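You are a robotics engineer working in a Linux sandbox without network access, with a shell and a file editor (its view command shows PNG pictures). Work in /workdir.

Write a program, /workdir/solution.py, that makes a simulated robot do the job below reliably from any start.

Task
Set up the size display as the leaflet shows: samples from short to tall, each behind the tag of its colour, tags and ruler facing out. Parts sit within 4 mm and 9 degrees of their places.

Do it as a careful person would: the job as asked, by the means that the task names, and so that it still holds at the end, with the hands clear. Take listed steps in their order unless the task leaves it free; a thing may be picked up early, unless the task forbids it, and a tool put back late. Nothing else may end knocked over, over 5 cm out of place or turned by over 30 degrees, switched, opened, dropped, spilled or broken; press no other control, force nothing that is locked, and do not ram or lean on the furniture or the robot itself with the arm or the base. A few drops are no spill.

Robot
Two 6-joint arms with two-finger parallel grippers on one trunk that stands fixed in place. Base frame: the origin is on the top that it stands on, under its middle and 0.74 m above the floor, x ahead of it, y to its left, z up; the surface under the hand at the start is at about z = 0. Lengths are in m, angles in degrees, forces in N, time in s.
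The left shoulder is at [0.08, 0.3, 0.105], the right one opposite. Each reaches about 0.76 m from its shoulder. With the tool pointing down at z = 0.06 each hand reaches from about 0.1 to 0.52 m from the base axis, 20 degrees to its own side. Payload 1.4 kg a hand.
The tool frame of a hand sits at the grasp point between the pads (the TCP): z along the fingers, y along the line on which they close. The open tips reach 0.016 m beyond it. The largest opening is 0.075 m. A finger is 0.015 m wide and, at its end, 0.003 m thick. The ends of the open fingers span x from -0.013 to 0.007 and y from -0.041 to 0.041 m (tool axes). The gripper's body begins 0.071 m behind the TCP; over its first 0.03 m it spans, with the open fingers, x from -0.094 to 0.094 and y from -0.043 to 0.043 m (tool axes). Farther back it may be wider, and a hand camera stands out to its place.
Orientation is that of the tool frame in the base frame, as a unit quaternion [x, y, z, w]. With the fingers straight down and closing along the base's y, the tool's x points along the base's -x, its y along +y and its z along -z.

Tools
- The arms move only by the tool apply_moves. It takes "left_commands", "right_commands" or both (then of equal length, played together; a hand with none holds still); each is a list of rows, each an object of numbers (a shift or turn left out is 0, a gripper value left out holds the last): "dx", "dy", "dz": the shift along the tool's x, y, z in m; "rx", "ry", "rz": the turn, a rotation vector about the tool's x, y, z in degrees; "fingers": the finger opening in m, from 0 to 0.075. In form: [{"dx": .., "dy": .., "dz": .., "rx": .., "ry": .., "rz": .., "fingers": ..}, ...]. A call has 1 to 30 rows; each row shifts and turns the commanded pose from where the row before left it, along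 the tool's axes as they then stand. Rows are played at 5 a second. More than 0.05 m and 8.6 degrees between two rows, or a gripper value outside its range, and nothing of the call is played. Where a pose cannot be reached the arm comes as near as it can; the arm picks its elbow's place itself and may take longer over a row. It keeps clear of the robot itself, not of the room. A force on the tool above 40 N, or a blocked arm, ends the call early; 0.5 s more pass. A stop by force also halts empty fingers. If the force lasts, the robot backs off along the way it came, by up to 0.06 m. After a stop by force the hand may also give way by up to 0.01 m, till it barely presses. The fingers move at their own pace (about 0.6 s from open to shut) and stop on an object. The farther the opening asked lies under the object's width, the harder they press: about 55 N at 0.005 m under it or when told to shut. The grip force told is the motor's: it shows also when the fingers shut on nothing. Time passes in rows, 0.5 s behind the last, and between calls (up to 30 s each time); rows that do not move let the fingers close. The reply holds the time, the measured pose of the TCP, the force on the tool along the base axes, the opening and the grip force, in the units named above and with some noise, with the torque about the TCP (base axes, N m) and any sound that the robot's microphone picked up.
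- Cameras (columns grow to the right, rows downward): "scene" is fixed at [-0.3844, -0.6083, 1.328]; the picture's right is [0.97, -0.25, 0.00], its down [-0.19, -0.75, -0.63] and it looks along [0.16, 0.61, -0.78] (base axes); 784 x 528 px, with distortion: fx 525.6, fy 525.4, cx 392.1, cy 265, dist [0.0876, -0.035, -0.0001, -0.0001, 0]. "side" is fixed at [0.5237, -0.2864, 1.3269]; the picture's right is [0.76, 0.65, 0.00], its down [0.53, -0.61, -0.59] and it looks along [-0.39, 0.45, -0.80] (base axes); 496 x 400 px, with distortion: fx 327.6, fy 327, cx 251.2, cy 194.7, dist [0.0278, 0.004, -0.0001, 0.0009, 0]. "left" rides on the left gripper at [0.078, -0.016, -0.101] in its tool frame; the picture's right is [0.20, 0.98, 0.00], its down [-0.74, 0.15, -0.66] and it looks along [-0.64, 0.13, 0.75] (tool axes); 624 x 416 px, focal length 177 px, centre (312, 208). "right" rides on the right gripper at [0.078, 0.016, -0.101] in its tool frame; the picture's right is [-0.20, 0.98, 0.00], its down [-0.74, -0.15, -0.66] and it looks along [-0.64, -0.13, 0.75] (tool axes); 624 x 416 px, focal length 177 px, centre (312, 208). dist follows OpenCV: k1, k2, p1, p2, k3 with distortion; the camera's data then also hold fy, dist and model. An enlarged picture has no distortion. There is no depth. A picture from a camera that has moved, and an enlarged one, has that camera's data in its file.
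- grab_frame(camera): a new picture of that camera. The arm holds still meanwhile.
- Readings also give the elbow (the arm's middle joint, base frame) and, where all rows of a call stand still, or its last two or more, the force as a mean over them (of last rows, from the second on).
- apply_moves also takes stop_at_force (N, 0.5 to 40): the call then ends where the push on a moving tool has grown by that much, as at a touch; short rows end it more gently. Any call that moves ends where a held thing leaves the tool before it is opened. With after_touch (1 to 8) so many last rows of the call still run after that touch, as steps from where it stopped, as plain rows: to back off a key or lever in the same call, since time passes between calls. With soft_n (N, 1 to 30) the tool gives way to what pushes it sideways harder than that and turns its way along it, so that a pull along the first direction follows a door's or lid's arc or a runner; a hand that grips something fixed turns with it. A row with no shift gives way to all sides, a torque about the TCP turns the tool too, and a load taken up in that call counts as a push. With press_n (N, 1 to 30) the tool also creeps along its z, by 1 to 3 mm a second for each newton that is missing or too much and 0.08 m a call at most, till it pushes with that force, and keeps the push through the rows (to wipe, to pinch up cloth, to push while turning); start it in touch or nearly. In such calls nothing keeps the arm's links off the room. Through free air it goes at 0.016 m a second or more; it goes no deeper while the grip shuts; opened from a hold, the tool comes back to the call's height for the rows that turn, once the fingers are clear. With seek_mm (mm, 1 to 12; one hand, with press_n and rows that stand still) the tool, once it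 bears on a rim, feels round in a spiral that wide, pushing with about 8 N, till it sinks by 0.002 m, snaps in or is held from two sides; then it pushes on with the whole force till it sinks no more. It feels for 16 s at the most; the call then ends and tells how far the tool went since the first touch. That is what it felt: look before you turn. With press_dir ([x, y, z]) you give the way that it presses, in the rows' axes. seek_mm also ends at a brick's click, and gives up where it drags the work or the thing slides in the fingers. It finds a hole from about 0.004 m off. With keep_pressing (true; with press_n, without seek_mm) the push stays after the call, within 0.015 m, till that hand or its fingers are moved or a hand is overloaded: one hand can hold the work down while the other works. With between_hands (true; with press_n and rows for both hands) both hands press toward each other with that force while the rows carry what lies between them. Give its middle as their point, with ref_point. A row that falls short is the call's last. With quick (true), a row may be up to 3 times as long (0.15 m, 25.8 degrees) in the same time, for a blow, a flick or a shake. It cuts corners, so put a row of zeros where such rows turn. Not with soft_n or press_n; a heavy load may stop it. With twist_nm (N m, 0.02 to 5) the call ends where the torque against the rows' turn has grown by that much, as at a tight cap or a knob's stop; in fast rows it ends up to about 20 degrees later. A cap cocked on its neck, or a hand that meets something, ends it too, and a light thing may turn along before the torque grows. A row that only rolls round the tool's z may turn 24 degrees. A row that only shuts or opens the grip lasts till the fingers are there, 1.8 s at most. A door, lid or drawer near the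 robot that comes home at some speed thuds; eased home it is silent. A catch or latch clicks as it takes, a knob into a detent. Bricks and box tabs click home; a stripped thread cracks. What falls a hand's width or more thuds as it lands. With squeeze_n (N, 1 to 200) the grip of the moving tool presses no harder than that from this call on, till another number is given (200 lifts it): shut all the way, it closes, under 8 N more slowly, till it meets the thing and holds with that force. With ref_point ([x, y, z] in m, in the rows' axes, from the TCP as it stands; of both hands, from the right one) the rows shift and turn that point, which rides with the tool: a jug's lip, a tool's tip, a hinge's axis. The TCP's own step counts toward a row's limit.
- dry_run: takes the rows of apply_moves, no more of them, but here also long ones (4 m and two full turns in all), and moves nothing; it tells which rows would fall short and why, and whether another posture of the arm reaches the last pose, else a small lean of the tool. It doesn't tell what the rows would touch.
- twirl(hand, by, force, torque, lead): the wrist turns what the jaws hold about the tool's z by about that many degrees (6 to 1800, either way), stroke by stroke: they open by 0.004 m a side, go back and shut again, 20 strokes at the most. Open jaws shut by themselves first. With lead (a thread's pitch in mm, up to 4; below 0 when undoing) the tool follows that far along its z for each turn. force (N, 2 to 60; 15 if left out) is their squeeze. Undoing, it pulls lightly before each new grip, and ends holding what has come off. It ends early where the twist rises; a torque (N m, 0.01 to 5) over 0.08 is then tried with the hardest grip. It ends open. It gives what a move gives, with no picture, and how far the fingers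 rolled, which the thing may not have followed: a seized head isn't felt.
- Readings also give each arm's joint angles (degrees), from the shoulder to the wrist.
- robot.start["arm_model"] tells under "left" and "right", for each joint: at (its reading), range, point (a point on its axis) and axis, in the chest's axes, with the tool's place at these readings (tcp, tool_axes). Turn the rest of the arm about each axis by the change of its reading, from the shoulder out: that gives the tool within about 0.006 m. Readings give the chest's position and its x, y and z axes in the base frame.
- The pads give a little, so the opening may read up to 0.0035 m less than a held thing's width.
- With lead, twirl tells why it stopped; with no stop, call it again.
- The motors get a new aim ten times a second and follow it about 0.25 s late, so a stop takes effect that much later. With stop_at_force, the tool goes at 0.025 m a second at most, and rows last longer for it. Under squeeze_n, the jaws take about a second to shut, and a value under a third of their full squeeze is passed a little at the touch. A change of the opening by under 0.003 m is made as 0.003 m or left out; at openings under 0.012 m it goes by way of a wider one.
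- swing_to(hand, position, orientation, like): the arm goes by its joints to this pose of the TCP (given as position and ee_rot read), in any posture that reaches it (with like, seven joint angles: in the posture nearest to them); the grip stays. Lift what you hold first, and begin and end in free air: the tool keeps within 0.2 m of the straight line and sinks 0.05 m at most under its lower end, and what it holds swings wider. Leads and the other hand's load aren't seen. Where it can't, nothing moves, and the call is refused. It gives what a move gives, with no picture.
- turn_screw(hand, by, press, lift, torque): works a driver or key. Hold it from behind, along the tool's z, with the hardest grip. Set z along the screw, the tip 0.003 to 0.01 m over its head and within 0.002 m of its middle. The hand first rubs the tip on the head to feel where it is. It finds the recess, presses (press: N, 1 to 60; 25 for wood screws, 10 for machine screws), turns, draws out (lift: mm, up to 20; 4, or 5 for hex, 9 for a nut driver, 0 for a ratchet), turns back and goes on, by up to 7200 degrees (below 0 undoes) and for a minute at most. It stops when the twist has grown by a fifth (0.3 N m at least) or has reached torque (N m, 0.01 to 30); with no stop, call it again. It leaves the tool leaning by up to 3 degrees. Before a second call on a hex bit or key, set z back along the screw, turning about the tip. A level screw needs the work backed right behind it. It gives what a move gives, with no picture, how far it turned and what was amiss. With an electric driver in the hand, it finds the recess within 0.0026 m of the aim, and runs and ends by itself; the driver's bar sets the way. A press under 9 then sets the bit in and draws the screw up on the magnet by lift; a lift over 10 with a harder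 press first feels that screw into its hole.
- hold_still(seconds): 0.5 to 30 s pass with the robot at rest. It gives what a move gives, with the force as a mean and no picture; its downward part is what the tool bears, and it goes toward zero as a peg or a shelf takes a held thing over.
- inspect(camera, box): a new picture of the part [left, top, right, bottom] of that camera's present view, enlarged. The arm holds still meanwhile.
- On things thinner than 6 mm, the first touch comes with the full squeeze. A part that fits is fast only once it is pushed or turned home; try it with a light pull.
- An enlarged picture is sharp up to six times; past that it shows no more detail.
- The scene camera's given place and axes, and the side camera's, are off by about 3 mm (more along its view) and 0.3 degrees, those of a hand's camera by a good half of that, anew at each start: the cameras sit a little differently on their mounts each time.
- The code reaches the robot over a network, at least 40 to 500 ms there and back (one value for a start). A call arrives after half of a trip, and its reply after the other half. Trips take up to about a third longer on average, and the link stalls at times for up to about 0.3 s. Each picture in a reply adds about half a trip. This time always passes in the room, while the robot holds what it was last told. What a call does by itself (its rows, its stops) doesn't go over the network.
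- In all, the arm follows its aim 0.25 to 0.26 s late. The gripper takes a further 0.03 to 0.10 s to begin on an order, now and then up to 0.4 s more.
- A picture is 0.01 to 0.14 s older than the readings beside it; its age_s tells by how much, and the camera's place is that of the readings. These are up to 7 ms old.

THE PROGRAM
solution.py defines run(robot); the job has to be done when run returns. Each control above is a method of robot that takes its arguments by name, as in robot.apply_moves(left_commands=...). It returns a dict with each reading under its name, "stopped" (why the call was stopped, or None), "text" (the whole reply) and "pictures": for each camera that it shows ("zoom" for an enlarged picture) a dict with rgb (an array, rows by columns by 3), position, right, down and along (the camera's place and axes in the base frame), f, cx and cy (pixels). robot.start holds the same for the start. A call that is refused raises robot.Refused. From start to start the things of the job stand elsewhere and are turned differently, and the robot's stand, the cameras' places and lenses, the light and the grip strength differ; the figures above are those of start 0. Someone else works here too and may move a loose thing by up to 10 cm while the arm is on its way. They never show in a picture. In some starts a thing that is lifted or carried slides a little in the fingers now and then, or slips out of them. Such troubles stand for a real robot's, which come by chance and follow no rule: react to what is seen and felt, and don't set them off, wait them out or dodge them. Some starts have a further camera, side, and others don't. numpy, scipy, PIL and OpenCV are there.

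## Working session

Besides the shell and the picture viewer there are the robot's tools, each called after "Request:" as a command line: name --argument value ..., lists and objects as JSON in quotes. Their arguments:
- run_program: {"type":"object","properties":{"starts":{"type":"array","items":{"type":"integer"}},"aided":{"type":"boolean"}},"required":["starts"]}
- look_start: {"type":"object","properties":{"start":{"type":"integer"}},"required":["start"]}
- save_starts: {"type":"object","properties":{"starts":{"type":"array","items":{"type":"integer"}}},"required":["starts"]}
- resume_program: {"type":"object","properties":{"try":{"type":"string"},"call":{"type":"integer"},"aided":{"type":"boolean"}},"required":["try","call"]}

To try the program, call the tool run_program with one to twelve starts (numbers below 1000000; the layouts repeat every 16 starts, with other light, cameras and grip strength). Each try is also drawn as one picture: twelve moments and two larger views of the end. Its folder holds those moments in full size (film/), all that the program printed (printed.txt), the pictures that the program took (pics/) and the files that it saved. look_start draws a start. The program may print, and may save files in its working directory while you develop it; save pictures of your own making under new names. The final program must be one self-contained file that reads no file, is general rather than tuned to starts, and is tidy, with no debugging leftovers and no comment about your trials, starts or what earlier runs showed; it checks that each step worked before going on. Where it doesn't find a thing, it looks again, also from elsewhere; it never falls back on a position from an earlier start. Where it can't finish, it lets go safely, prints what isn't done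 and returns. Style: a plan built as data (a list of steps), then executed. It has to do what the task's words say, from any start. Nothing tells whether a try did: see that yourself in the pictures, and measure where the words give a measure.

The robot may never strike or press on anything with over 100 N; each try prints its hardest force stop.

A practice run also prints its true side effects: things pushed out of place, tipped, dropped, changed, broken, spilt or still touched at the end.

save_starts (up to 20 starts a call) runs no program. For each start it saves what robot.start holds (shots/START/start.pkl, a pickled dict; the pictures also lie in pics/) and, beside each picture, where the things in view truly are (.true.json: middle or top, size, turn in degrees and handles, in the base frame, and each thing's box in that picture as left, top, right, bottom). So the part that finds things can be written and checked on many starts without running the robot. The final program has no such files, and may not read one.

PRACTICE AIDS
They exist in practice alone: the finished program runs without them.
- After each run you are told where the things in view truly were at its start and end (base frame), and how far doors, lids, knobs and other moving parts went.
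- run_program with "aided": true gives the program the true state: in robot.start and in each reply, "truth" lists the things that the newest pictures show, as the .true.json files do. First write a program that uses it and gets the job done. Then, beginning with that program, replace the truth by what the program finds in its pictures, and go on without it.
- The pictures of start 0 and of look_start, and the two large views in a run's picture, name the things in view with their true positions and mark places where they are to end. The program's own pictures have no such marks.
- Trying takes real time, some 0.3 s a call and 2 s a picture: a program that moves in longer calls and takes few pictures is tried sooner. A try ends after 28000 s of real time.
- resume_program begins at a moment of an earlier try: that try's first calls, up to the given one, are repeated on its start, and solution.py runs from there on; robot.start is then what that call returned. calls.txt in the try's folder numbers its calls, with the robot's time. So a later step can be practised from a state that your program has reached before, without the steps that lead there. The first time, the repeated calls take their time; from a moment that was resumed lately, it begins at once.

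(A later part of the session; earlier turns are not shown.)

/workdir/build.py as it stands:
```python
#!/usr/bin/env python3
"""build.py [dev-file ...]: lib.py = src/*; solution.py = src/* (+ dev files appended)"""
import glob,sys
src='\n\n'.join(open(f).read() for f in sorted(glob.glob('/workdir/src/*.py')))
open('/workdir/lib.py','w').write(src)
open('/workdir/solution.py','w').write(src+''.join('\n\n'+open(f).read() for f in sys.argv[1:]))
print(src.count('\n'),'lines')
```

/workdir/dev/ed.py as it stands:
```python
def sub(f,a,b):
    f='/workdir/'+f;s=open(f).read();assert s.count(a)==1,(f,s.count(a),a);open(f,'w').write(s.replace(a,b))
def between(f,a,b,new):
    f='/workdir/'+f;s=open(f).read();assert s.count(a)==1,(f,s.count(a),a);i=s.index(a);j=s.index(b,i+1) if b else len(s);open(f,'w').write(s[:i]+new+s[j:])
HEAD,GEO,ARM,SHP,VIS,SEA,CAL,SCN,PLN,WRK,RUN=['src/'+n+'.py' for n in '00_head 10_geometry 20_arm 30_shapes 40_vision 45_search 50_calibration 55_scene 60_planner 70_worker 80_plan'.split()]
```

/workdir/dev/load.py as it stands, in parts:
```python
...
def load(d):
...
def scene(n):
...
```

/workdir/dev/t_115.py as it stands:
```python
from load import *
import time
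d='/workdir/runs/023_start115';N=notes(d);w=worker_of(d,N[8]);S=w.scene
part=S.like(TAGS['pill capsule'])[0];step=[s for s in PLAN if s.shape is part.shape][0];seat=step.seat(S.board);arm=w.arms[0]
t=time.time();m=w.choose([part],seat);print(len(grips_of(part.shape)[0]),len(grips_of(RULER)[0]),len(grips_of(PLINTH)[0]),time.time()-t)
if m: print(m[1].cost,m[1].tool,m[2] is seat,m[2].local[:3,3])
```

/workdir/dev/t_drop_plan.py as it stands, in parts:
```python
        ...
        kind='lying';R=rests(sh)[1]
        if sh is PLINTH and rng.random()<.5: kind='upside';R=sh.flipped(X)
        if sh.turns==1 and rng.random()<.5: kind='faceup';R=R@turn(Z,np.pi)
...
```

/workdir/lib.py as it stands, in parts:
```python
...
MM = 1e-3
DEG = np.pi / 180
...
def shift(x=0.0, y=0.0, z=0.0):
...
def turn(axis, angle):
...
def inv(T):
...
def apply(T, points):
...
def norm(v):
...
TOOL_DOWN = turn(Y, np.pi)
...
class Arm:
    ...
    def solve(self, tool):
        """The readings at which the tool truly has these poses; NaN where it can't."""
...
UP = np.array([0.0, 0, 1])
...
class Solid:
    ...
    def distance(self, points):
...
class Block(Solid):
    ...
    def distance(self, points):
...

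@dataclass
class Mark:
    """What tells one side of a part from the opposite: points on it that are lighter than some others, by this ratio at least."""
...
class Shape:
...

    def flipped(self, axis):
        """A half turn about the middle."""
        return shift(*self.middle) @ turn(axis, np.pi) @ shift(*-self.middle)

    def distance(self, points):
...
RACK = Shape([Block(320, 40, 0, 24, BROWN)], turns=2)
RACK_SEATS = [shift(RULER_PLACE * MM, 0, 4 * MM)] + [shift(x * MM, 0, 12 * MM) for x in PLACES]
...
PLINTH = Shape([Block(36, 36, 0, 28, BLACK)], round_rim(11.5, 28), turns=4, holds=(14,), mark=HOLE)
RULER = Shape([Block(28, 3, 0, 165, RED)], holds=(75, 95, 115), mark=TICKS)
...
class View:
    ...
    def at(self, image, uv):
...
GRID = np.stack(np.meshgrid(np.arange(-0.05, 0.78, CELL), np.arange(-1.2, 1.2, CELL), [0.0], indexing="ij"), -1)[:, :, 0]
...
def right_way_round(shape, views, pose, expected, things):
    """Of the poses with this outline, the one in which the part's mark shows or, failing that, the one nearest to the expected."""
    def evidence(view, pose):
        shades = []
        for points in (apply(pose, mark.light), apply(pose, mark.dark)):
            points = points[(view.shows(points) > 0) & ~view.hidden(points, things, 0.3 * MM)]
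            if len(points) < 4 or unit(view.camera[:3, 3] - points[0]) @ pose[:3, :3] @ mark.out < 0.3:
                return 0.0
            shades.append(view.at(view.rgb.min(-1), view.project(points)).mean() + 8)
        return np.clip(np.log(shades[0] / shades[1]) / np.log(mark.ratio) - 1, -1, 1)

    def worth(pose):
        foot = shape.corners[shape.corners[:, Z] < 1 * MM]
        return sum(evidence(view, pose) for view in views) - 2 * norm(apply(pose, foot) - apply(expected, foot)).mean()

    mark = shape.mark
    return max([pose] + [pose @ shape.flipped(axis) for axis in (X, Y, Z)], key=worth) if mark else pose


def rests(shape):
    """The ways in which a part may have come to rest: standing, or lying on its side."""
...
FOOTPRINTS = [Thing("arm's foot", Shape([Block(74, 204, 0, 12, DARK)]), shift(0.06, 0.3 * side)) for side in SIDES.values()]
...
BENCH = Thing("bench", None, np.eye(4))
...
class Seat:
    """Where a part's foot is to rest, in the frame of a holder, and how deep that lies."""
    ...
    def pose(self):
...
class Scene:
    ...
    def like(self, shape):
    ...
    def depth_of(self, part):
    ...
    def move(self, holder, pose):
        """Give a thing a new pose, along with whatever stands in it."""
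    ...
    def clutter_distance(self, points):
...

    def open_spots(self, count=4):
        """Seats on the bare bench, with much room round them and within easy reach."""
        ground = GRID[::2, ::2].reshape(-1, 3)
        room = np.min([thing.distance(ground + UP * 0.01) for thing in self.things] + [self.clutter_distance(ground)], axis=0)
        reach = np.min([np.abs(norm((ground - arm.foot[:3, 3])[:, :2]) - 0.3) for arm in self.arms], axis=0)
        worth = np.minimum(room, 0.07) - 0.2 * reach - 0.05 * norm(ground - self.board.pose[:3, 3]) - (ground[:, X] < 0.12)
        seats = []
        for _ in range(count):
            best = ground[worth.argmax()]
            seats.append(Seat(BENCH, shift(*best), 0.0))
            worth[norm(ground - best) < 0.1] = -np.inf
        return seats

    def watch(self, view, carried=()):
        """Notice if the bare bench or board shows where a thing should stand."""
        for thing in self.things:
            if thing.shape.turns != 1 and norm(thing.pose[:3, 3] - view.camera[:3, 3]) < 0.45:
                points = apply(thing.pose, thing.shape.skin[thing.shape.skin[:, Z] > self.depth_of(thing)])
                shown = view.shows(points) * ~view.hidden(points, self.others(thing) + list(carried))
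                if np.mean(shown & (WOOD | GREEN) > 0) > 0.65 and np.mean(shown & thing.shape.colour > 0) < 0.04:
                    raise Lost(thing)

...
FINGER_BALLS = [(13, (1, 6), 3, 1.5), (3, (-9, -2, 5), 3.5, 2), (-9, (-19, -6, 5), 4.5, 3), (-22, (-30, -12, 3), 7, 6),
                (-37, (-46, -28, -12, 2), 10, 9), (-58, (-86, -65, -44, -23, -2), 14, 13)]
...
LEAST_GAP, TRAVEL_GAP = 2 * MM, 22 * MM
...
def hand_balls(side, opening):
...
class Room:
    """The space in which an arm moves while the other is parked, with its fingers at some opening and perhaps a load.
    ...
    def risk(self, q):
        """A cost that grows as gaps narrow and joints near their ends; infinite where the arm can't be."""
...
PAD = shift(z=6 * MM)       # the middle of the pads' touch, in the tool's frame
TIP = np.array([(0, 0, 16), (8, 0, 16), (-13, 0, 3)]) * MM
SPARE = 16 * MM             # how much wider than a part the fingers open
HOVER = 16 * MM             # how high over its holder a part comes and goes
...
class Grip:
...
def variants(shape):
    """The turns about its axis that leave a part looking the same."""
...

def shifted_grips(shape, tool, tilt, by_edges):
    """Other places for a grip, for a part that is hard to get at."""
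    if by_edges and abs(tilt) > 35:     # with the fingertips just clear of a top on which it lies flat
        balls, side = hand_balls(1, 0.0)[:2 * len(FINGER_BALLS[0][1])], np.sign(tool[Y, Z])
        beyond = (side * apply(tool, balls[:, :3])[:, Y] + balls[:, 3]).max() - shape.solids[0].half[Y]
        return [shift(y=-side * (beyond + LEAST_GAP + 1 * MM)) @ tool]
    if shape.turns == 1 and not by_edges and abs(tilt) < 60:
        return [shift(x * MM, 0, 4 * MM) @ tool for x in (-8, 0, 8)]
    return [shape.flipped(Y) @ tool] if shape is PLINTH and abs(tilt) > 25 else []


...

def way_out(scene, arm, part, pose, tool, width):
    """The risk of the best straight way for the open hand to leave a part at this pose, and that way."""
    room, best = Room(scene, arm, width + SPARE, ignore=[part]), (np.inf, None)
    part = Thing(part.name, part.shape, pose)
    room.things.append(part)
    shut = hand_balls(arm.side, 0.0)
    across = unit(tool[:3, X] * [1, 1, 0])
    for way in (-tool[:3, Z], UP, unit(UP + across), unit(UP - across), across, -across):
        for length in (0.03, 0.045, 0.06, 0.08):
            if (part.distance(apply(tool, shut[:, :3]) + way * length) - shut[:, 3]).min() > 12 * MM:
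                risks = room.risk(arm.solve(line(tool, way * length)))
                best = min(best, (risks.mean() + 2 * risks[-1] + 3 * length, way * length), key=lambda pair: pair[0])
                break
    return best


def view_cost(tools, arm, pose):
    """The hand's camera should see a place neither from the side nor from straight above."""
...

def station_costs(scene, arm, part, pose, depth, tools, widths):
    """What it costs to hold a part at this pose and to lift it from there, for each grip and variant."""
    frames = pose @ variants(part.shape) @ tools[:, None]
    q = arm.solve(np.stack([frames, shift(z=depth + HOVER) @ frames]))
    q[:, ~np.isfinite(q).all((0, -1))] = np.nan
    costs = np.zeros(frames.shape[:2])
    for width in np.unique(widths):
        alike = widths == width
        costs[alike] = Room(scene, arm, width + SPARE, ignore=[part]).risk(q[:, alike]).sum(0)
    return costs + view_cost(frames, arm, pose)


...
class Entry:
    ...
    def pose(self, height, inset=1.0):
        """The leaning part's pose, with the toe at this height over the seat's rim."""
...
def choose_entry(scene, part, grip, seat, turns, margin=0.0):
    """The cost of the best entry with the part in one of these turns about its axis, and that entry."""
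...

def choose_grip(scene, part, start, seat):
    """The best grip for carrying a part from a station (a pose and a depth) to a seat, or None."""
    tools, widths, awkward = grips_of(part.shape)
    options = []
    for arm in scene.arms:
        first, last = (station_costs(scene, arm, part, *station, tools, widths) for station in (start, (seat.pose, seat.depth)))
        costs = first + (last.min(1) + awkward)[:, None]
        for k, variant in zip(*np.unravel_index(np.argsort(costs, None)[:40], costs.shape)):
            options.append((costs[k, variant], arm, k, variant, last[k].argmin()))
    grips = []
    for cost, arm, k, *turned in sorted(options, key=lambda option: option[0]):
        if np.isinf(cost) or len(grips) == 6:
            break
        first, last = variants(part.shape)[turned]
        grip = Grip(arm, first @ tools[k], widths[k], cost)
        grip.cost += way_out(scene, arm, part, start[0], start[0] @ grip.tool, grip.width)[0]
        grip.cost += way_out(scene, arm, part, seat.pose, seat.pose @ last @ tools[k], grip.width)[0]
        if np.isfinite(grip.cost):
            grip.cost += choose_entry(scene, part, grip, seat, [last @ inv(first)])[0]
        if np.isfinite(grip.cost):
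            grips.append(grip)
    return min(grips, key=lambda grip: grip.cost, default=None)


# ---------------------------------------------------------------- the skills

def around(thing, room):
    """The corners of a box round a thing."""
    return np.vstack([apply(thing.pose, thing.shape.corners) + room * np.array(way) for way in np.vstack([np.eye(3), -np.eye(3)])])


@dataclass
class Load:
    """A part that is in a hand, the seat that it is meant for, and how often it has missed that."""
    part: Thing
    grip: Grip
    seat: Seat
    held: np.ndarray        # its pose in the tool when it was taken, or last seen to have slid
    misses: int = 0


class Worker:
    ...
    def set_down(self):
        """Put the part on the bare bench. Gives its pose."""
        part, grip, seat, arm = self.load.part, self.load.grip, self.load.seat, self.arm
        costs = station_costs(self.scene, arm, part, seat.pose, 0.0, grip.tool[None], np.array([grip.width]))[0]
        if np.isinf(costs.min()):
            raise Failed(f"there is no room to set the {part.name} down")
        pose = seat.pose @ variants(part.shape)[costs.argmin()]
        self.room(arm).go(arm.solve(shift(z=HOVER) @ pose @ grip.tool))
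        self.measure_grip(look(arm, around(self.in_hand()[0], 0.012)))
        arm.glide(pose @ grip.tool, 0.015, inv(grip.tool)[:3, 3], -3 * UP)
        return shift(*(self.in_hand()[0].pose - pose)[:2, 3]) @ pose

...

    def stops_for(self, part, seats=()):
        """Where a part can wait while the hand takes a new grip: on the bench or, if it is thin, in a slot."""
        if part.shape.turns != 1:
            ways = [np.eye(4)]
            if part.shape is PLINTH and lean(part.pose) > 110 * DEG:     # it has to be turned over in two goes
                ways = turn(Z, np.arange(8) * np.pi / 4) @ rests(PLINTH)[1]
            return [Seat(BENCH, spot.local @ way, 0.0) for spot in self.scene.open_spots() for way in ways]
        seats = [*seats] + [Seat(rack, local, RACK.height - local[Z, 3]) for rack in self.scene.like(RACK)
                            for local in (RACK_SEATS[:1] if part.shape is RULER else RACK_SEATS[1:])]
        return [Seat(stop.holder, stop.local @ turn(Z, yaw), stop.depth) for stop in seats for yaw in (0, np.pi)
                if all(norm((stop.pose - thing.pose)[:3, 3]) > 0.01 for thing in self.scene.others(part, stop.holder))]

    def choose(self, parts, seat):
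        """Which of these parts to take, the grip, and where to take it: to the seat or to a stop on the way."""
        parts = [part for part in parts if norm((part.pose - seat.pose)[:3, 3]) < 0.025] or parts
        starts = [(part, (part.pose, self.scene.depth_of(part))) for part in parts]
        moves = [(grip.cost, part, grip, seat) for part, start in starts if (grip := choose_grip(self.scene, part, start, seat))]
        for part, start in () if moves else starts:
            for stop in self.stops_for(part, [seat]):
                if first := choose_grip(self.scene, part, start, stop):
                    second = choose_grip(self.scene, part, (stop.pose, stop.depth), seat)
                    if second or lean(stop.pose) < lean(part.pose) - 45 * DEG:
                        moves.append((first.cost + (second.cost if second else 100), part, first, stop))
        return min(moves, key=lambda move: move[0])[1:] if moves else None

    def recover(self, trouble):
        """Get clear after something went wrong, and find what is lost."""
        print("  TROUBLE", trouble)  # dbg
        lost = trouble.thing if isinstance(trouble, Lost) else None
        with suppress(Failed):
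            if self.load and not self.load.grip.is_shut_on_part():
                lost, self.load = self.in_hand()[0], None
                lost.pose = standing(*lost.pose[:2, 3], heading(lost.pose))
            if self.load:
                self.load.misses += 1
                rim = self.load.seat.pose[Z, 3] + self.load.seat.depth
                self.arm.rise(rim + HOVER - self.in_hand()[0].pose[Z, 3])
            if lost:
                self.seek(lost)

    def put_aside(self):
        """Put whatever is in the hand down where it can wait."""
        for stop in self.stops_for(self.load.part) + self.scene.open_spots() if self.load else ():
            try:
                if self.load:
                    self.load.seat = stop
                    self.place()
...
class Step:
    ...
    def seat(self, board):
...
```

```bash
cd /workdir/dev; export OMP_NUM_THREADS=1; cat > /tmp/e4.py <<'E'
from ed import *
between(PLN,'def shifted_grips(','def way_out(','''def spare_grips(shape, tool, tilt, by_edges):
    """Other places for a grip of this tilt, for a part that has fallen over or is hard to get at."""
    if by_edges and abs(tilt) > 35:     # with the fingertips just clear of a top on which it lies flat
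        balls, side = hand_balls(1, 0.0)[:2 * len(FINGER_BALLS[0][1])], np.sign(tool[Y, Z])
        beyond = (side * apply(tool, balls[:, :3])[:, Y] + balls[:, 3]).max() - shape.solids[0].half[Y]
        flat = shift(y=-side * (beyond + LEAST_GAP + 1 * MM)) @ tool
        return [flat] + [shape.turned(Y, way * np.pi / 2) @ flat for way in (-1, 1) if shape is not RULER and abs(tilt) % 16 == 8]
    if shape.turns == 1 and not by_edges and abs(tilt) < 60:
        return [shift(x * MM, 0, 4 * MM) @ tool for x in (-8, 0, 8)]
    if shape is PLINTH and abs(tilt) < 60:      # at its edges, and from any side
        places = [turn(Y, (more - tilt) * DEG) @ TOOL_DOWN for more in (0, 4)]
        places = [shift(*shape.middle - place[:3, Z] * [7 * MM, 0, 3 * MM]) @ place @ shift(*-TIP[:2].mean(0)) for place in places]
        return [shape.turned(axis, quarters * np.pi / 2) @ place for place in places
                for axis, quarters in ((Y, 0), (Y, 1), (Y, 2), (Y, 3), (X, 1), (X, 3))]
    return []


@cache
def grips_of(shape):
    """Tool frames for holding a part, the part's width between the pads for each, and how awkward it is."""
    yaws = np.arange(0, 360, 90) if shape.turns == 1 else [0]
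    rows = []
    for height, yaw, tilt in itertools.product(shape.holds, yaws, range(-128, 129, 8)):
        by_edges = shape.turns == 1 and yaw % 180 == 90
        crosswise = abs(tilt) > 45 and shape.turns != 1     # nearer the tips, so that a lying part can be taken
        tool = turn(Z, yaw * DEG) @ turn(Y, -tilt * DEG) @ TOOL_DOWN @ inv(PAD) @ shift(z=-5 * MM * crosswise)
        tool[Z, 3] += height * MM - apply(tool, TIP)[:, Z].min()
        for place in [tool] * (abs(tilt) <= 80 or not shape.turns) + spare_grips(shape, tool, tilt, by_edges):
            width = 2 * (0.1 - shape.distance(apply(place @ PAD, [0, 0.1, 0])))
            if shape.turns:
                width = np.ptp(shape.corners @ place[:3, Y])
            balls = hand_balls(1, width + SPARE)
            if (shape.distance(apply(place, balls[:, :3])) - balls[:, 3]).min() > 5 * MM:
                rows.append((place, round(width, 4), (tilt / 70) ** 2 + by_edges + 2 * (place is not tool)))
    return [np.array(column) for column in zip(*rows)]


''')
sub(SHP,'''    def flipped(self, axis):
        """A half turn about the middle."""
        return shift(*self.middle) @ turn(axis, np.pi) @ shift(*-self.middle)
''','''    def turned(self, axis, angle):
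        """A turn about the middle."""
        return shift(*self.middle) @ turn(axis, angle) @ shift(*-self.middle)
''')
sub(SEA,"shape.flipped(axis)","shape.turned(axis, np.pi)")
between(PLN,'def station_costs(','@dataclass\nclass Entry','''def station_costs(scene, arm, part, seat, tools, widths):
    """What it costs to hold a part in this seat and to lift it from there, for each grip and variant."""
    frames = seat.pose @ variants(part.shape) @ tools[:, None]
    q = arm.solve(np.stack([frames, shift(z=seat.depth + HOVER) @ frames]))
    q[:, ~np.isfinite(q).all((0, -1)) | (frames[..., Z, Z] > 0.2)] = np.nan
    costs = np.zeros(frames.shape[:2])
    for width in np.unique(widths):
        alike = widths == width
        costs[alike] = Room(scene, arm, width + SPARE, ignore=[part]).risk(q[:, alike]).sum(0)
    return costs + view_cost(frames, arm, seat.pose)


''')
between(PLN,'def choose_grip(',None,'''def choose_grip(scene, part, start, seat):
    """The best grip for carrying a part from one seat to another, or None."""
    tools, widths, awkward = grips_of(part.shape)
    options = []
    for arm in scene.arms:
        first, last = (station_costs(scene, arm, part, station, tools, widths) for station in (start, seat))
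        costs = first + (last.min(1) + awkward)[:, None]
        for k, variant in zip(*np.unravel_index(np.argsort(costs, None)[:40], costs.shape)):
            options.append((costs[k, variant], arm, k, variant, last[k].argmin()))
    grips = []
    for cost, arm, k, *turned in sorted(options, key=lambda option: option[0]):
        if np.isinf(cost) or len(grips) == 6:
            break
        first, last = variants(part.shape)[turned]
        grip = Grip(arm, first @ tools[k], widths[k], cost)
        grip.cost += way_out(scene, arm, part, start.pose, start.pose @ grip.tool, grip.width)[0]
        grip.cost += way_out(scene, arm, part, seat.pose, seat.pose @ last @ tools[k], grip.width)[0]
        if np.isfinite(grip.cost) and seat.depth:
            grip.cost += choose_entry(scene, part, grip, seat, [last @ inv(first)])[0]
        if np.isfinite(grip.cost):
            grips.append(grip)
    return min(grips, key=lambda grip: grip.cost, default=None)


def choose_stop(scene, part, start, seat, stops):
    """The grip and the stop with which the cheapest way to the seat begins, if the part is taken anew at each stop."""
    tools, widths, awkward = grips_of(part.shape)
    stations, grips = [start, seat, *stops], {}
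    costs = np.array([np.concatenate([station_costs(scene, arm, part, station, tools, widths).min(1) + awkward / 2
                                      for arm in scene.arms]) for station in stations])
    moves = np.array([(costs + row).min(1) for row in costs]) + 10
    while len(grips) < 40:
        onward, way = dijkstra(moves.T, indices=1, return_predecessors=True)[1], [0]
        if onward[0] < 0:
            break
        while way[-1] != 1:
            way.append(onward[way[-1]])
        for a, b in itertools.pairwise(way):
            if (a, b) not in grips:
                grips[a, b] = choose_grip(scene, part, stations[a], stations[b])
            if not grips[a, b]:
                moves[a, b] = np.inf
                break
        else:
            return grips[0, way[1]], stations[way[1]]
    return None
''')
sub(WRK,"station_costs(self.scene, arm, part, seat.pose, 0.0, grip.tool[None]","station_costs(self.scene, arm, part, seat, grip.tool[None]")
between(WRK,'    def stops_for(','    def recover(','''    def choose(self, parts, seat):
        """Which of these parts to take, the grip, and where to take it: to the seat or to a stop on the way."""
        parts = [part for part in parts if norm((part.pose - seat.pose)[:3, 3]) < 0.025] or parts
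        starts = {part: Seat(BENCH, part.pose, self.scene.depth_of(part)) for part in parts}
        moves = [(part, grip, seat) for part in parts if (grip := choose_grip(self.scene, part, starts[part], seat))]
        if moves:
            return min(moves, key=lambda move: move[1].cost)
        for part in parts:
            if move := choose_stop(self.scene, part, starts[part], seat, self.scene.stops_for(part, seat)):
                return part, *move
        return None

''')
sub(WRK,"for stop in self.stops_for(self.load.part) + self.scene.open_spots() if self.load else ():","for stop in self.scene.stops_for(self.load.part) if self.load else ():")
between(SCN,'    def open_spots(','    def watch(','''    def open_spots(self, count=5):
        """Places on the bare bench, with much room round them and within easy reach."""
        ground = GRID[::2, ::2].reshape(-1, 3)
        room = np.min([thing.distance(ground + UP * 0.01) for thing in self.things + FOOTPRINTS] + [self.clutter_distance(ground)], axis=0)
        reach = np.min([np.abs(norm((ground - arm.foot[:3, 3])[:, :2]) - 0.25) for arm in self.arms], axis=0)
        worth = np.minimum(room, 0.09) - 0.2 * reach - 0.05 * norm(ground - self.board.pose[:3, 3]) - (ground[:, X] < 0.1)
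        spots = []
        for _ in range(count):
            spots.append(ground[worth.argmax()])
            worth[norm(ground - spots[-1]) < 0.08] = -np.inf
        return spots

    def stops_for(self, part, *seats):
        """Where a part can wait for a new grip: standing on the bench or, if it is thin, in a slot; else lying on the bench."""
        shape, others, stops = part.shape, self.others(part), []
        ways = [turn(Z, yaw * DEG) @ shift(*-apply(rest, shape.middle)[:2]) @ rest for rest in rests(shape)[1:] for yaw in range(0, 360, 30)]
        if shape.turns == 1:
            slots = [*seats] + [Seat(rack, local, RACK.height - local[Z, 3]) for rack in self.like(RACK)
                                for local in (RACK_SEATS[:1] if shape is RULER else RACK_SEATS[1:])]
            stops = [Seat(slot.holder, slot.local @ turn(Z, yaw), slot.depth) for slot in slots for yaw in (0, np.pi)
                     if all(norm((slot.pose - thing.pose)[:3, 3]) > 0.01 for thing in self.others(part, slot.holder))]
            ways += [way @ turn(Z, np.pi) for way in ways]
        else:
            ways[:0] = turn(Z, np.arange(3 if shape.turns else 1) * 30 * DEG)
        for way, spot in itertools.product(ways, self.open_spots()):
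            skin = apply(shift(*spot) @ way, shape.skin)
            if min(self.clutter_distance(skin).min(), *(thing.distance(skin).min() for thing in others + FOOTPRINTS)) > 15 * MM:
                stops.append(Seat(BENCH, shift(*spot) @ way, 0.0))
        return stops

''')
E
PYTHONPATH=. python3 /tmp/e4.py; cd ..; python3 build.py dev/hook.py; cd dev; sed -i 's/sh.flipped(X)/sh.turned(X,np.pi)/' t_drop_plan.py; python3 t_115.py;  python3 t_drop_plan.py 1 240 > /tmp/o1 & python3 t_drop_plan.py 2 240 >/tmp/o2; wait; tail -qn1 /tmp/o1 /tmp/o2; cat /tmp/o1 /tmp/o2 | grep FAIL | head -40;  cat /tmp/o1 /tmp/o2 | grep OK | head -12
```

```text
2129 lines
270 602 201 3.9721598625183105
6.477028054720566 [[-0.848  0.    -0.53   0.011]
 [ 0.     1.     0.     0.   ]
 [ 0.53   0.    -0.848  0.038]
 [ 0.     0.     0.     1.   ]] False [0.021 0.    0.012]
{('sample', 'lying'): (12, 20), ('tag', 'lying'): (9, 11), ('tag', 'faceup'): (5, 7), ('ruler', 'faceup'): (1, 1), ('plinth', 'upside'): (5, 9), ('plinth', 'lying'): (4, 4)}
{('plinth', 'upside'): (10, 12), ('tag', 'lying'): (6, 8), ('tag', 'faceup'): (6, 10), ('sample', 'lying'): (15, 19), ('ruler', 'faceup'): (2, 3), ('plinth', 'lying'): (9, 9), ('ruler', 'lying'): (0, 1)}
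122 pill capsule lying [505. 155.] 0.0 FAIL 1 4s near 3
115 monocular lying [84. 34.] 0.0 FAIL 1 3s near 48
112 plinth 4 upside [421. 246.] 0.0 FAIL 1 3s near 39
117 plinth 4 upside [113.  99.] 0.0 FAIL 1 4s near 45
119 pill capsule lying [316. 242.] 0.0 FAIL 1 4s near 6
119 key light lying [412. 133.] 0.028 FAIL 1 3s near 3
115 match case lying [230.  87.] 0.0 FAIL 1 3s near 9
117 pill capsule lying [ 459. -173.] 0.0 FAIL 1 4s near 2
119 match case's tag faceup [394. 206.] 0.028 FAIL 1 4s near 5
115 monocular's tag faceup [266. 341.] 0.0 FAIL 1 3s near 6
112 key light lying [235. -11.] 0.0 FAIL 1 3s near 3
119 monocular's tag lying [322. 216.] 0.0 FAIL 1 4s near 3
112 plinth 5 upside [131. 203.] 0.0 FAIL 1 3s near 29
119 pill capsule lying [ 83. 174.] 0.0 FAIL 1 3s near 146
115 plinth 1 upside [253. 211.] 0.0 FAIL 1 3s near 4
119 pill capsule's tag lying [326. 263.] 0.0 FAIL 1 4s near 2
121 pill capsule's tag faceup [396. 336.] 0.028 FAIL 1 4s near 1
117 plinth 2 upside [416. 147.] 0.0 FAIL 1 5s near 20
122 ruler lying [299. 528.] 0.0 FAIL 1 4s near 2
112 pill capsule's tag faceup [280. 244.] 0.028 FAIL 1 4s near 1
122 penlight's tag lying [366. 271.] 0.028 FAIL 1 4s near 1
117 penlight's tag faceup [258. -65.] 0.0 FAIL 1 5s near 2
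115 monocular lying [141. -91.] 0.0 FAIL 1 3s near 12
122 penlight lying [329. 154.] 0.0 FAIL 1 3s near 4
117 key light lying [250. -16.] 0.0 FAIL 1 5s near 9
113 ruler faceup [251. 248.] 0.0 FAIL 1 3s near 4
112 monocular's tag lying [280. 225.] 0.028 FAIL 1 4s near 5
121 match case lying [473. 133.] 0.0 FAIL 1 3s near 6
122 penlight's tag faceup [307. 308.] 0.0 FAIL 1 4s near 2
121 plinth 4 upside [431. 567.] 0.0 FAIL 1 4s near 63
117 monocular lying [ 140. -161.] 0.0 OK 1 0s near 4
122 pill capsule's tag lying [387. 431.] 0.028 OK 3 10s near 8
115 monocular's tag faceup [244. 325.] 0.0 OK 3 10s near 20
115 ruler faceup [227. 332.] 0.0 OK 2 5s near 34
119 key light lying [419. -51.] 0.02 OK 1 0s near 15
119 pill capsule lying [146. 167.] 0.0 OK 1 0s near 93
119 penlight's tag lying [330. 211.] 0.0 OK 3 10s near 4
113 key light's tag faceup [166. 127.] 0.0 OK 2 4s near 8
113 plinth 2 upside [335. 193.] 0.028 OK 2 4s near 6
117 penlight lying [ 330. -223.] 0.02 OK 1 0s near 64
121 pill capsule lying [314.  52.] 0.02 OK 2 5s near 8
115 key light lying [313.  79.] 0.0 OK 2 4s near 14
```

```bash
cd /workdir; ls; wc -l src/*.py dev/hook.py; cat build.py; ls runs | tail -12
```

```text
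build.py
dev
exp
lib.py
mont.py
pics
runs
shots
solution.py
src
start0
tmp
    41 src/00_head.py
    70 src/10_geometry.py
   230 src/20_arm.py
   237 src/30_shapes.py
   195 src/40_vision.py
   183 src/45_search.py
    85 src/50_calibration.py
   227 src/55_scene.py
   365 src/60_planner.py
   416 src/70_worker.py
    60 src/80_plan.py
    53 dev/hook.py
  2162 total
#!/usr/bin/env python3
"""build.py [dev-file ...]: lib.py = src/*; solution.py = src/* (+ dev files appended)"""
import glob,sys
src='\n\n'.join(open(f).read() for f in sorted(glob.glob('/workdir/src/*.py')))
open('/workdir/lib.py','w').write(src)
open('/workdir/solution.py','w').write(src+''.join('\n\n'+open(f).read() for f in sys.argv[1:]))
print(src.count('\n'),'lines')
020_start108
020_start99
021_start99
022_start99
023_start112
023_start113
023_start115
023_start117
023_start119
023_start121
023_start122
024_start112
```

```bash
cd /workdir; cat src/00_head.py src/10_geometry.py src/20_arm.py
```

```text
"""Set up the size display: plinths, samples from short to tall, ruler and tags.

The hand cameras find the things and, from views of the board, the errors of the arms' readings.
Every part is then looked at, taken, measured in the hand, fitted into its seat and checked.
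Lengths are in m and angles in radians; a frame is a 4 x 4 matrix.
"""
import itertools
import re
from contextlib import suppress
from dataclasses import dataclass, field
from functools import cache, cached_property, reduce

import cv2
import numpy as np
from scipy import ndimage
from scipy.optimize import least_squares, linear_sum_assignment
from scipy.sparse.csgraph import dijkstra
from scipy.spatial import ConvexHull
from scipy.spatial.transform import Rotation

MM = 1e-3
DEG = np.pi / 180
X, Y, Z = 0, 1, 2
RANDOM = np.random.default_rng(0)
U = np.array([MM] * 3 + [DEG] * 3)  # dbg


class Failed(Exception):
    """A step did not work; the message says why."""


class Barred(Failed):
    """A move was not made, as the arm would meet the robot's own body."""


class Lost(Failed):
    """A thing is not where it was thought to be."""

    def __init__(self, thing):
        super().__init__(f"the {thing.name} is not where it was")
        self.thing = thing
# ---------------------------------------------------------------- geometry

def shift(x=0.0, y=0.0, z=0.0):
    T = np.tile(np.eye(4), np.broadcast(x, y, z).shape + (1, 1))
    T[..., X, 3], T[..., Y, 3], T[..., Z, 3] = x, y, z
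    return T


def turn(axis, angle):
    T = np.tile(np.eye(4), np.shape(angle) + (1, 1))
    i, j = (axis + 1) % 3, (axis + 2) % 3
    T[..., i, i] = T[..., j, j] = np.cos(angle)
    T[..., j, i], T[..., i, j] = np.sin(angle), -np.sin(angle)
    return T


def standing(x, y, yaw=0.0, z=0.0):
    return shift(x, y, z) @ turn(Z, yaw)


def inv(T):
    return np.linalg.inv(T)


def twist(v):
    """The frame for a shift and a rotation vector."""
    v = np.asarray(v, float)
    T = shift(v[..., 0], v[..., 1], v[..., 2])
    T[..., :3, :3] = Rotation.from_rotvec(v[..., 3:].reshape(-1, 3)).as_matrix().reshape(v.shape[:-1] + (3, 3))
    return T


def untwist(T):
    angles = Rotation.from_matrix(T[..., :3, :3].reshape(-1, 3, 3)).as_rotvec()
    return np.concatenate([T[..., :3, 3], angles.reshape(T.shape[:-2] + (3,))], -1)


def apply(T, points):
    return np.asarray(points) @ np.swapaxes(T[..., :3, :3], -1, -2) + (T[..., None, :3, 3] if T.ndim > 2 else T[:3, 3])


def norm(v):
    return np.sqrt(np.einsum("...i,...i", v, v))


def unit(v):
    return v / np.maximum(norm(v), 1e-12)[..., None]


def heading(T):
    return np.arctan2(T[..., Y, X], T[..., X, X])


def lean(T):
    return np.arccos(np.clip(T[..., Z, Z], -1, 1))


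def lying(T):
    return lean(T) > 45 * DEG


def ramp(value, low, high):
    return np.clip((value - low) / (high - low), 0, 1)


def spread_in(pose, deviations):
    """The covariance of a pose's twist, given six standard deviations in the frame that the pose is seen from."""
    back = pose[:3, :3].T
    carry = np.block([[back, -back @ np.cross(np.eye(3), pose[:3, 3])], [np.zeros((3, 3)), back]])
    return carry @ np.diag(np.square(deviations)) @ carry.T
# ---------------------------------------------------------------- arms

# Joints, from the shoulder out: yaw, shoulder, elbow, pitch, side, roll.
SIDES = {"left": 1, "right": -1}
TOOL_DOWN = turn(Y, np.pi)
WRIST_TO_TCP = np.array([0.044, 0, 0.1663])
LOWEST = np.array([-146, -86, 4, -87, -86, -116.5]) * DEG
HIGHEST = np.array([146, 116, 173, 87, 86, 116.5]) * DEG
FRICTION = np.array([0.24, 0.68, 0.52, 0.58, 0.55, 0.45]) * DEG    # how far a moving joint trails its aim
STIFFNESS = np.array([80, 80, 80, 10, 10, 10])      # N m per radian
OPEN = 0.075
ROW = {"dx": 1, "dy": 1, "dz": 1, "rx": DEG, "ry": DEG, "rz": DEG}      # a row's fields and their units

# The errors of an arm's readings, with their likely sizes.
OFFSET, BASE, TOOL, CAMERA, SAG, PLAY = (slice(*ends) for ends in itertools.pairwise((0, 6, 12, 15, 18, 22, 28)))
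ERROR_SIZE = np.r_[np.array([1, 1, 1, 3, 3, 3]) * DEG, 3 * MM, 3 * MM, 6 * MM, np.array([1, 1, 0.3]) * DEG,
                   [3 * MM] * 3, [0.2 * DEG] * 3, np.array([0.05, 0.1, 0.5, 0.5]) * DEG, [0.1 * DEG] * 6]


def links(q):
    """The frames of upper arm, forearm, wrist and tool, seen from the foot of the arm's first joint."""
    q = np.moveaxis(q, -1, 0)
    upper = turn(Z, q[0]) @ shift(0.02) @ turn(Y, q[1])
    fore = upper @ shift(z=0.264) @ turn(Y, q[2] - np.pi / 2)
    wrist = fore @ shift(0.245, 0, 0.06) @ turn(Y, q[3] - np.pi / 2)
    return upper, fore, wrist, wrist @ shift(z=-0.074) @ turn(X, q[4]) @ turn(Z, q[5]) @ TOOL_DOWN @ shift(*WRIST_TO_TCP)


def joints_for(tool):
    """The joints that give these tool frames (seen as in links); NaN where they are too far."""
    x, y, z = np.moveaxis(tool[..., :3, 3] - tool[..., :3, :3] @ WRIST_TO_TCP, -1, 0)
    yaw = np.arctan2(y, x)
    M = turn(Z, -yaw) @ tool @ TOOL_DOWN
    tilt = np.arctan2(M[..., X, Z], M[..., Z, Z])
    out, up = np.hypot(x, y) - 0.02 + 0.074 * np.sin(tilt), z + 0.074 * np.cos(tilt)
    upper, fore = 0.264, np.hypot(0.245, 0.06)
    with np.errstate(invalid="ignore"):
        bend = np.arccos((out ** 2 + up ** 2 - upper ** 2 - fore ** 2) / (2 * upper * fore))
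    shoulder = np.arctan2(out, up) - np.arctan2(fore * np.sin(bend), upper + fore * np.cos(bend))
    elbow = bend + np.arctan2(0.06, 0.245)
    return np.stack([yaw, shoulder, elbow, tilt - shoulder - elbow + np.pi,
                     np.arcsin(np.clip(-M[..., Y, Z], -1, 1)), np.arctan2(M[..., Y, X], M[..., Y, Y])], -1)


def weight_torques(q):
    """Roughly what the arm's own weight asks of the shoulder, elbow, pitch and side joints (N m)."""
    upper, fore, wrist, _ = links(q * [0, 1, 1, 1, 1, 1])
    hand = wrist @ shift(z=-0.074) @ turn(X, q[..., 4]) @ shift(z=-0.08)
    pitch = 7 * (hand - wrist)[..., X, 3] - 0.4 * wrist[..., X, Z]
    elbow = pitch + 17 * (wrist - fore)[..., X, 3]
    return np.stack([elbow + 28 * (fore - upper)[..., X, 3], elbow, pitch,
                     -7 * hand[..., Y, 3] * wrist[..., Z, Z]], -1)


def friction(q):
    """FRICTION in this posture: at shoulder and elbow it grows with the load."""
    return FRICTION + np.pad((np.abs(weight_torques(q)) - [5.5, 4.5, 0, 0]) * [0.085, 0.1, 0, 0] * DEG, 1)


def raised(yaw, side=0.0, roll=0.0):
    """Joint positions with the hand drawn in, high above everything on the bench."""
    return np.array([yaw, -30, 90, 85, side, roll]) * DEG


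class Arm:
    """One arm. `read` and `aim` are its measured and commanded joints; `error` turns readings into true poses."""

    def __init__(self, robot, hand):
        self.robot, self.hand, self.side = robot, hand, SIDES[hand]
        self.foot = shift(0.06, 0.3 * self.side, 0.105)
        self.parked = raised(60 * self.side)
        self.error = np.zeros(len(ERROR_SIZE))
        self.gains = np.ones(3)
        self.note(robot.start)
        self.aim, self.command = self.read, links(self.read)[-1]
        self.opening = OPEN
        self.barred = []      # joint positions that the robot would not take

    def note(self, reply):
        self.angles = reply[f"{self.hand}_joint angles"]
        j, s = np.radians(self.angles), self.side
        tool = links(np.array([-s * j[0], j[1], j[3], j[4], s * (j[5] - np.pi / 2), s * j[6]]))[-1]
        tool[:3, 3] = reply[f"{self.hand}_position"] - self.foot[:3, 3]
        self.read = joints_for(tool)
        self.width = reply[f"{self.hand}_width"]

    def true_links(self, q, pull=0.0, error=None):
        """The links in the base frame for these readings; `pull` is the aim's lead over them."""
        error = self.error if error is None else error
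        true = q + error[..., OFFSET] + error[..., PLAY] * np.clip(pull / FRICTION, -1, 1)
        true[..., 1:5] += error[..., SAG] * weight_torques(q)
        foot = self.foot @ twist(error[..., BASE])
        *arm, tool = (foot @ link for link in links(true))
        return *arm, tool @ shift(*np.moveaxis(error[..., TOOL], -1, 0))

    def mount(self, error=None):
        """The camera's frame in the tool's."""
        return MOUNTS[self.hand] @ twist(np.r_[0, 0, 0, (self.error if error is None else error)[CAMERA]])

    def tool(self, q=None):
        if q is None:
            return self.true_links(self.read, self.aim - self.read)[-1]
        return self.true_links(q)[-1]

    def solve(self, tool):
        """The readings at which the tool truly has these poses; NaN where it can't."""
        true = joints_for(inv(self.foot @ twist(self.error[BASE])) @ tool @ shift(*-self.error[TOOL]))
        q = true - self.error[OFFSET]
        q[..., 1:5] -= self.error[SAG] * weight_torques(q)
        return np.where(((q > LOWEST) & (q < HIGHEST)).all(-1, keepdims=True), q, np.nan)

    def send(self, aims, fingers):
        """Make one call with a row for each aim. The robot rounds the rows, so each makes up for the one before."""
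        command, rows = self.command, []
        for tool in links(aims)[-1]:
            step = untwist(inv(command) @ tool)
            step = np.r_[step[:3].round(4), (step[3:] / DEG).round(2)]
            command = command @ twist(step * list(ROW.values()))
            rows.append(dict(zip(ROW, step.tolist())))
        if fingers is not None:
            rows[0]["fingers"] = self.opening = float(np.clip(fingers, 0, OPEN))
        order = {f"{self.hand}_commands": rows}
        if np.abs(aims - self.aim).max() > 3 * DEG:
            if short := re.search(r"fall short: row (\d+)", self.robot.dry_run(**order)["text"]):
                self.barred.append(aims[int(short[1]) - 1])
                raise Barred(f"the {self.hand} arm would meet the robot's body")
        reply = self.robot.apply_moves(**order)
        self.note(reply)
        self.aim, self.command = aims[-1], command
        if reply["stopped"] or any("out of reach" in key for key in reply):
            self.aim, self.command = self.read, links(self.read)[-1]
            raise Failed(f"the {self.hand} arm stopped short ({reply['stopped'] or 'out of reach'})")

    def play(self, aims, fingers=None):
        """Move the aim through these joint positions, a row each, or more where a step is too long for one."""
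        aims = np.vstack([self.aim, aims])
        while True:
            tools = links(aims)[-1]
            steps = untwist(inv(tools[:-1]) @ tools[1:])
            long = np.flatnonzero((norm(steps[:, :3]) > 0.045) | (norm(steps[:, 3:]) > 8.3 * DEG))
            if not len(long):
                break
            aims = np.insert(aims, long + 1, (aims[long] + aims[long + 1]) / 2, axis=0)
        for first in range(1, len(aims), 30):
            self.send(aims[first:first + 30], fingers if first == 1 else None)

    def follow(self, path, push=0.0, fingers=None):
        """Pass through these joint positions, a row each, with the aim ahead by the joints' friction and the push."""
        if np.isnan(path).any():
            raise Failed(f"the {self.hand} arm cannot reach")
        lag, aims = np.clip((self.aim - self.read - push) / friction(self.read), -1, 1), []
        for q, step in zip(path, np.diff(path, axis=0, prepend=self.read[None])):
            lag = np.clip(lag + step / (0.02 * DEG), -1, 1)
            aims.append(q + lag * friction(q) + push)
        self.play(aims + aims[-1:], fingers)

    def anchor(self):
        """Set the aim to where the arm is. Near its own body the robot trims moves without telling, so the aim can stray."""
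        aim, tool = self.read, self.foot @ links(self.read)[-1]
        with suppress(self.robot.Refused):
            self.note(self.robot.swing_to(hand=self.hand, position=tool[:3, 3].tolist(), like=list(self.angles),
                                          orientation=Rotation.from_matrix(tool[:3, :3]).as_quat().tolist()))
            self.aim, self.command = aim, links(aim)[-1]

    def travel(self, waypoints, fingers=None):
        """Go through these joint positions, easing in and out."""
        corners = np.vstack([self.read, waypoints])
        cost = np.abs(np.diff(corners, axis=0)) * np.array([1.6, 1.6, 1.4, 1, 1, 0.8]) / (7 * DEG)
        along = np.r_[0, np.cumsum(norm(cost) + 1e-9)]
        t = np.linspace(0, 1, int(along[-1] * 1.3) + 4)[1:]
        eased = along[-1] * (t - 0.45 * np.sin(2 * np.pi * t) / np.pi)
        self.follow(np.stack([np.interp(eased, along, joint) for joint in corners.T], -1), fingers=fingers)

    def rise(self, height):
        """Go straight up by this much, or as far as the arm can."""
        t = np.linspace(0, 1, int(abs(height) / (6 * MM)) + 4)[1:]
        path = self.solve(shift(z=np.sin(t * np.pi / 2) * height) @ self.tool(self.read))
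        path = path[np.isfinite(path.cumsum(0)).all(-1)]
        if height > 0 and len(path):
            self.follow(path)

    def levers(self, point):
        """How a point of the tool moves with each joint."""
        return (apply(self.tool(self.read + 1e-6 * np.eye(6)), [point])[:, 0] - apply(self.tool(self.read), point)) / 1e-6

    def glide(self, tool, speed=0.03, point=(0, 0, 0), force=(0, 0, 0)):
        """Go straight to a pose nearby, turning about a point of the tool, which pushes with this force."""
        start = self.tool(self.read) @ shift(*point)
        step = untwist(inv(start) @ tool @ shift(*point))
        t = np.linspace(0, 1, int(max(norm(step[:3]), 0.15 * norm(step[3:])) / (0.2 * speed)) + 4)[1:]
        tools = start @ twist(np.sin(t * np.pi / 2)[:, None] * step) @ inv(shift(*point))
        self.follow(self.solve(tools), self.levers(point) @ force / STIFFNESS)

    def creep(self, steps, point):
        """Turn some joints a little further, leaving alone those that would hardly move the point.

        Where something holds the tool back, each call adds to the push, up to a few newtons.
        """
        moving = np.abs(steps) * np.maximum(norm(self.levers(point)), 0.06) > 0.3 * MM
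        lead = np.sign(steps) * np.clip(np.sign(steps) * (self.aim - self.read), *np.outer([0.7, 2.5], friction(self.read)))
        aim = np.where(moving, self.read + steps + lead, self.aim)
        self.play([*np.linspace(self.aim, aim, 4)[1:], aim])

    def home_in(self, tool, point, tolerance):
        """Correct the pose till a point of the tool is where it should be; its height matters least."""
        for slack in np.array([0, 0, 0, 0.2, 0.4, 0.7, 1, 1.5, 2]) * MM:
            if norm((apply(self.tool(), point) - apply(tool, point)) * [1, 1, 0.6]) < tolerance + slack:
                return
            steps = self.solve(tool) - self.solve(self.tool())
            if np.isnan(steps).any():
                break
            self.creep(steps, point)
        raise Failed(f"the {self.hand} hand did not get to its place")

    def nudge(self, point, way):
        """Shift a point of the tool a little, mostly by wrist and shoulder. The big joints never ease off upward."""
        levers, ease = self.levers(point), np.array([0.03, 1, 0.03, 4, 4, 0])
        steps = ease * (levers @ np.linalg.solve(levers.T * ease @ levers + 1e-5 * np.eye(3), way))
        steps[1:3] *= steps[1:3] * levers[1:3, Z] < 0
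        self.creep(steps, point)

    def sway(self, point, force, push=(0, 0, 0)):
        """Let a point of the tool push to and fro with this force, and for good with that one."""
        levers = self.levers(point)
        aim, swing = self.aim + levers @ push / STIFFNESS, levers @ force / STIFFNESS
        swing[3:5] += np.clip(swing[3:5] / (0.5 * DEG), -1, 1) * FRICTION[3:5]
        self.play([*aim + np.array([0.4, 0.8, 1, 0.4, -0.4, -0.8, -1, -0.4, 0.4, 0.6, 0, 0])[:, None] * swing])

    def set_fingers(self, opening):
        self.play([self.aim], opening)
```

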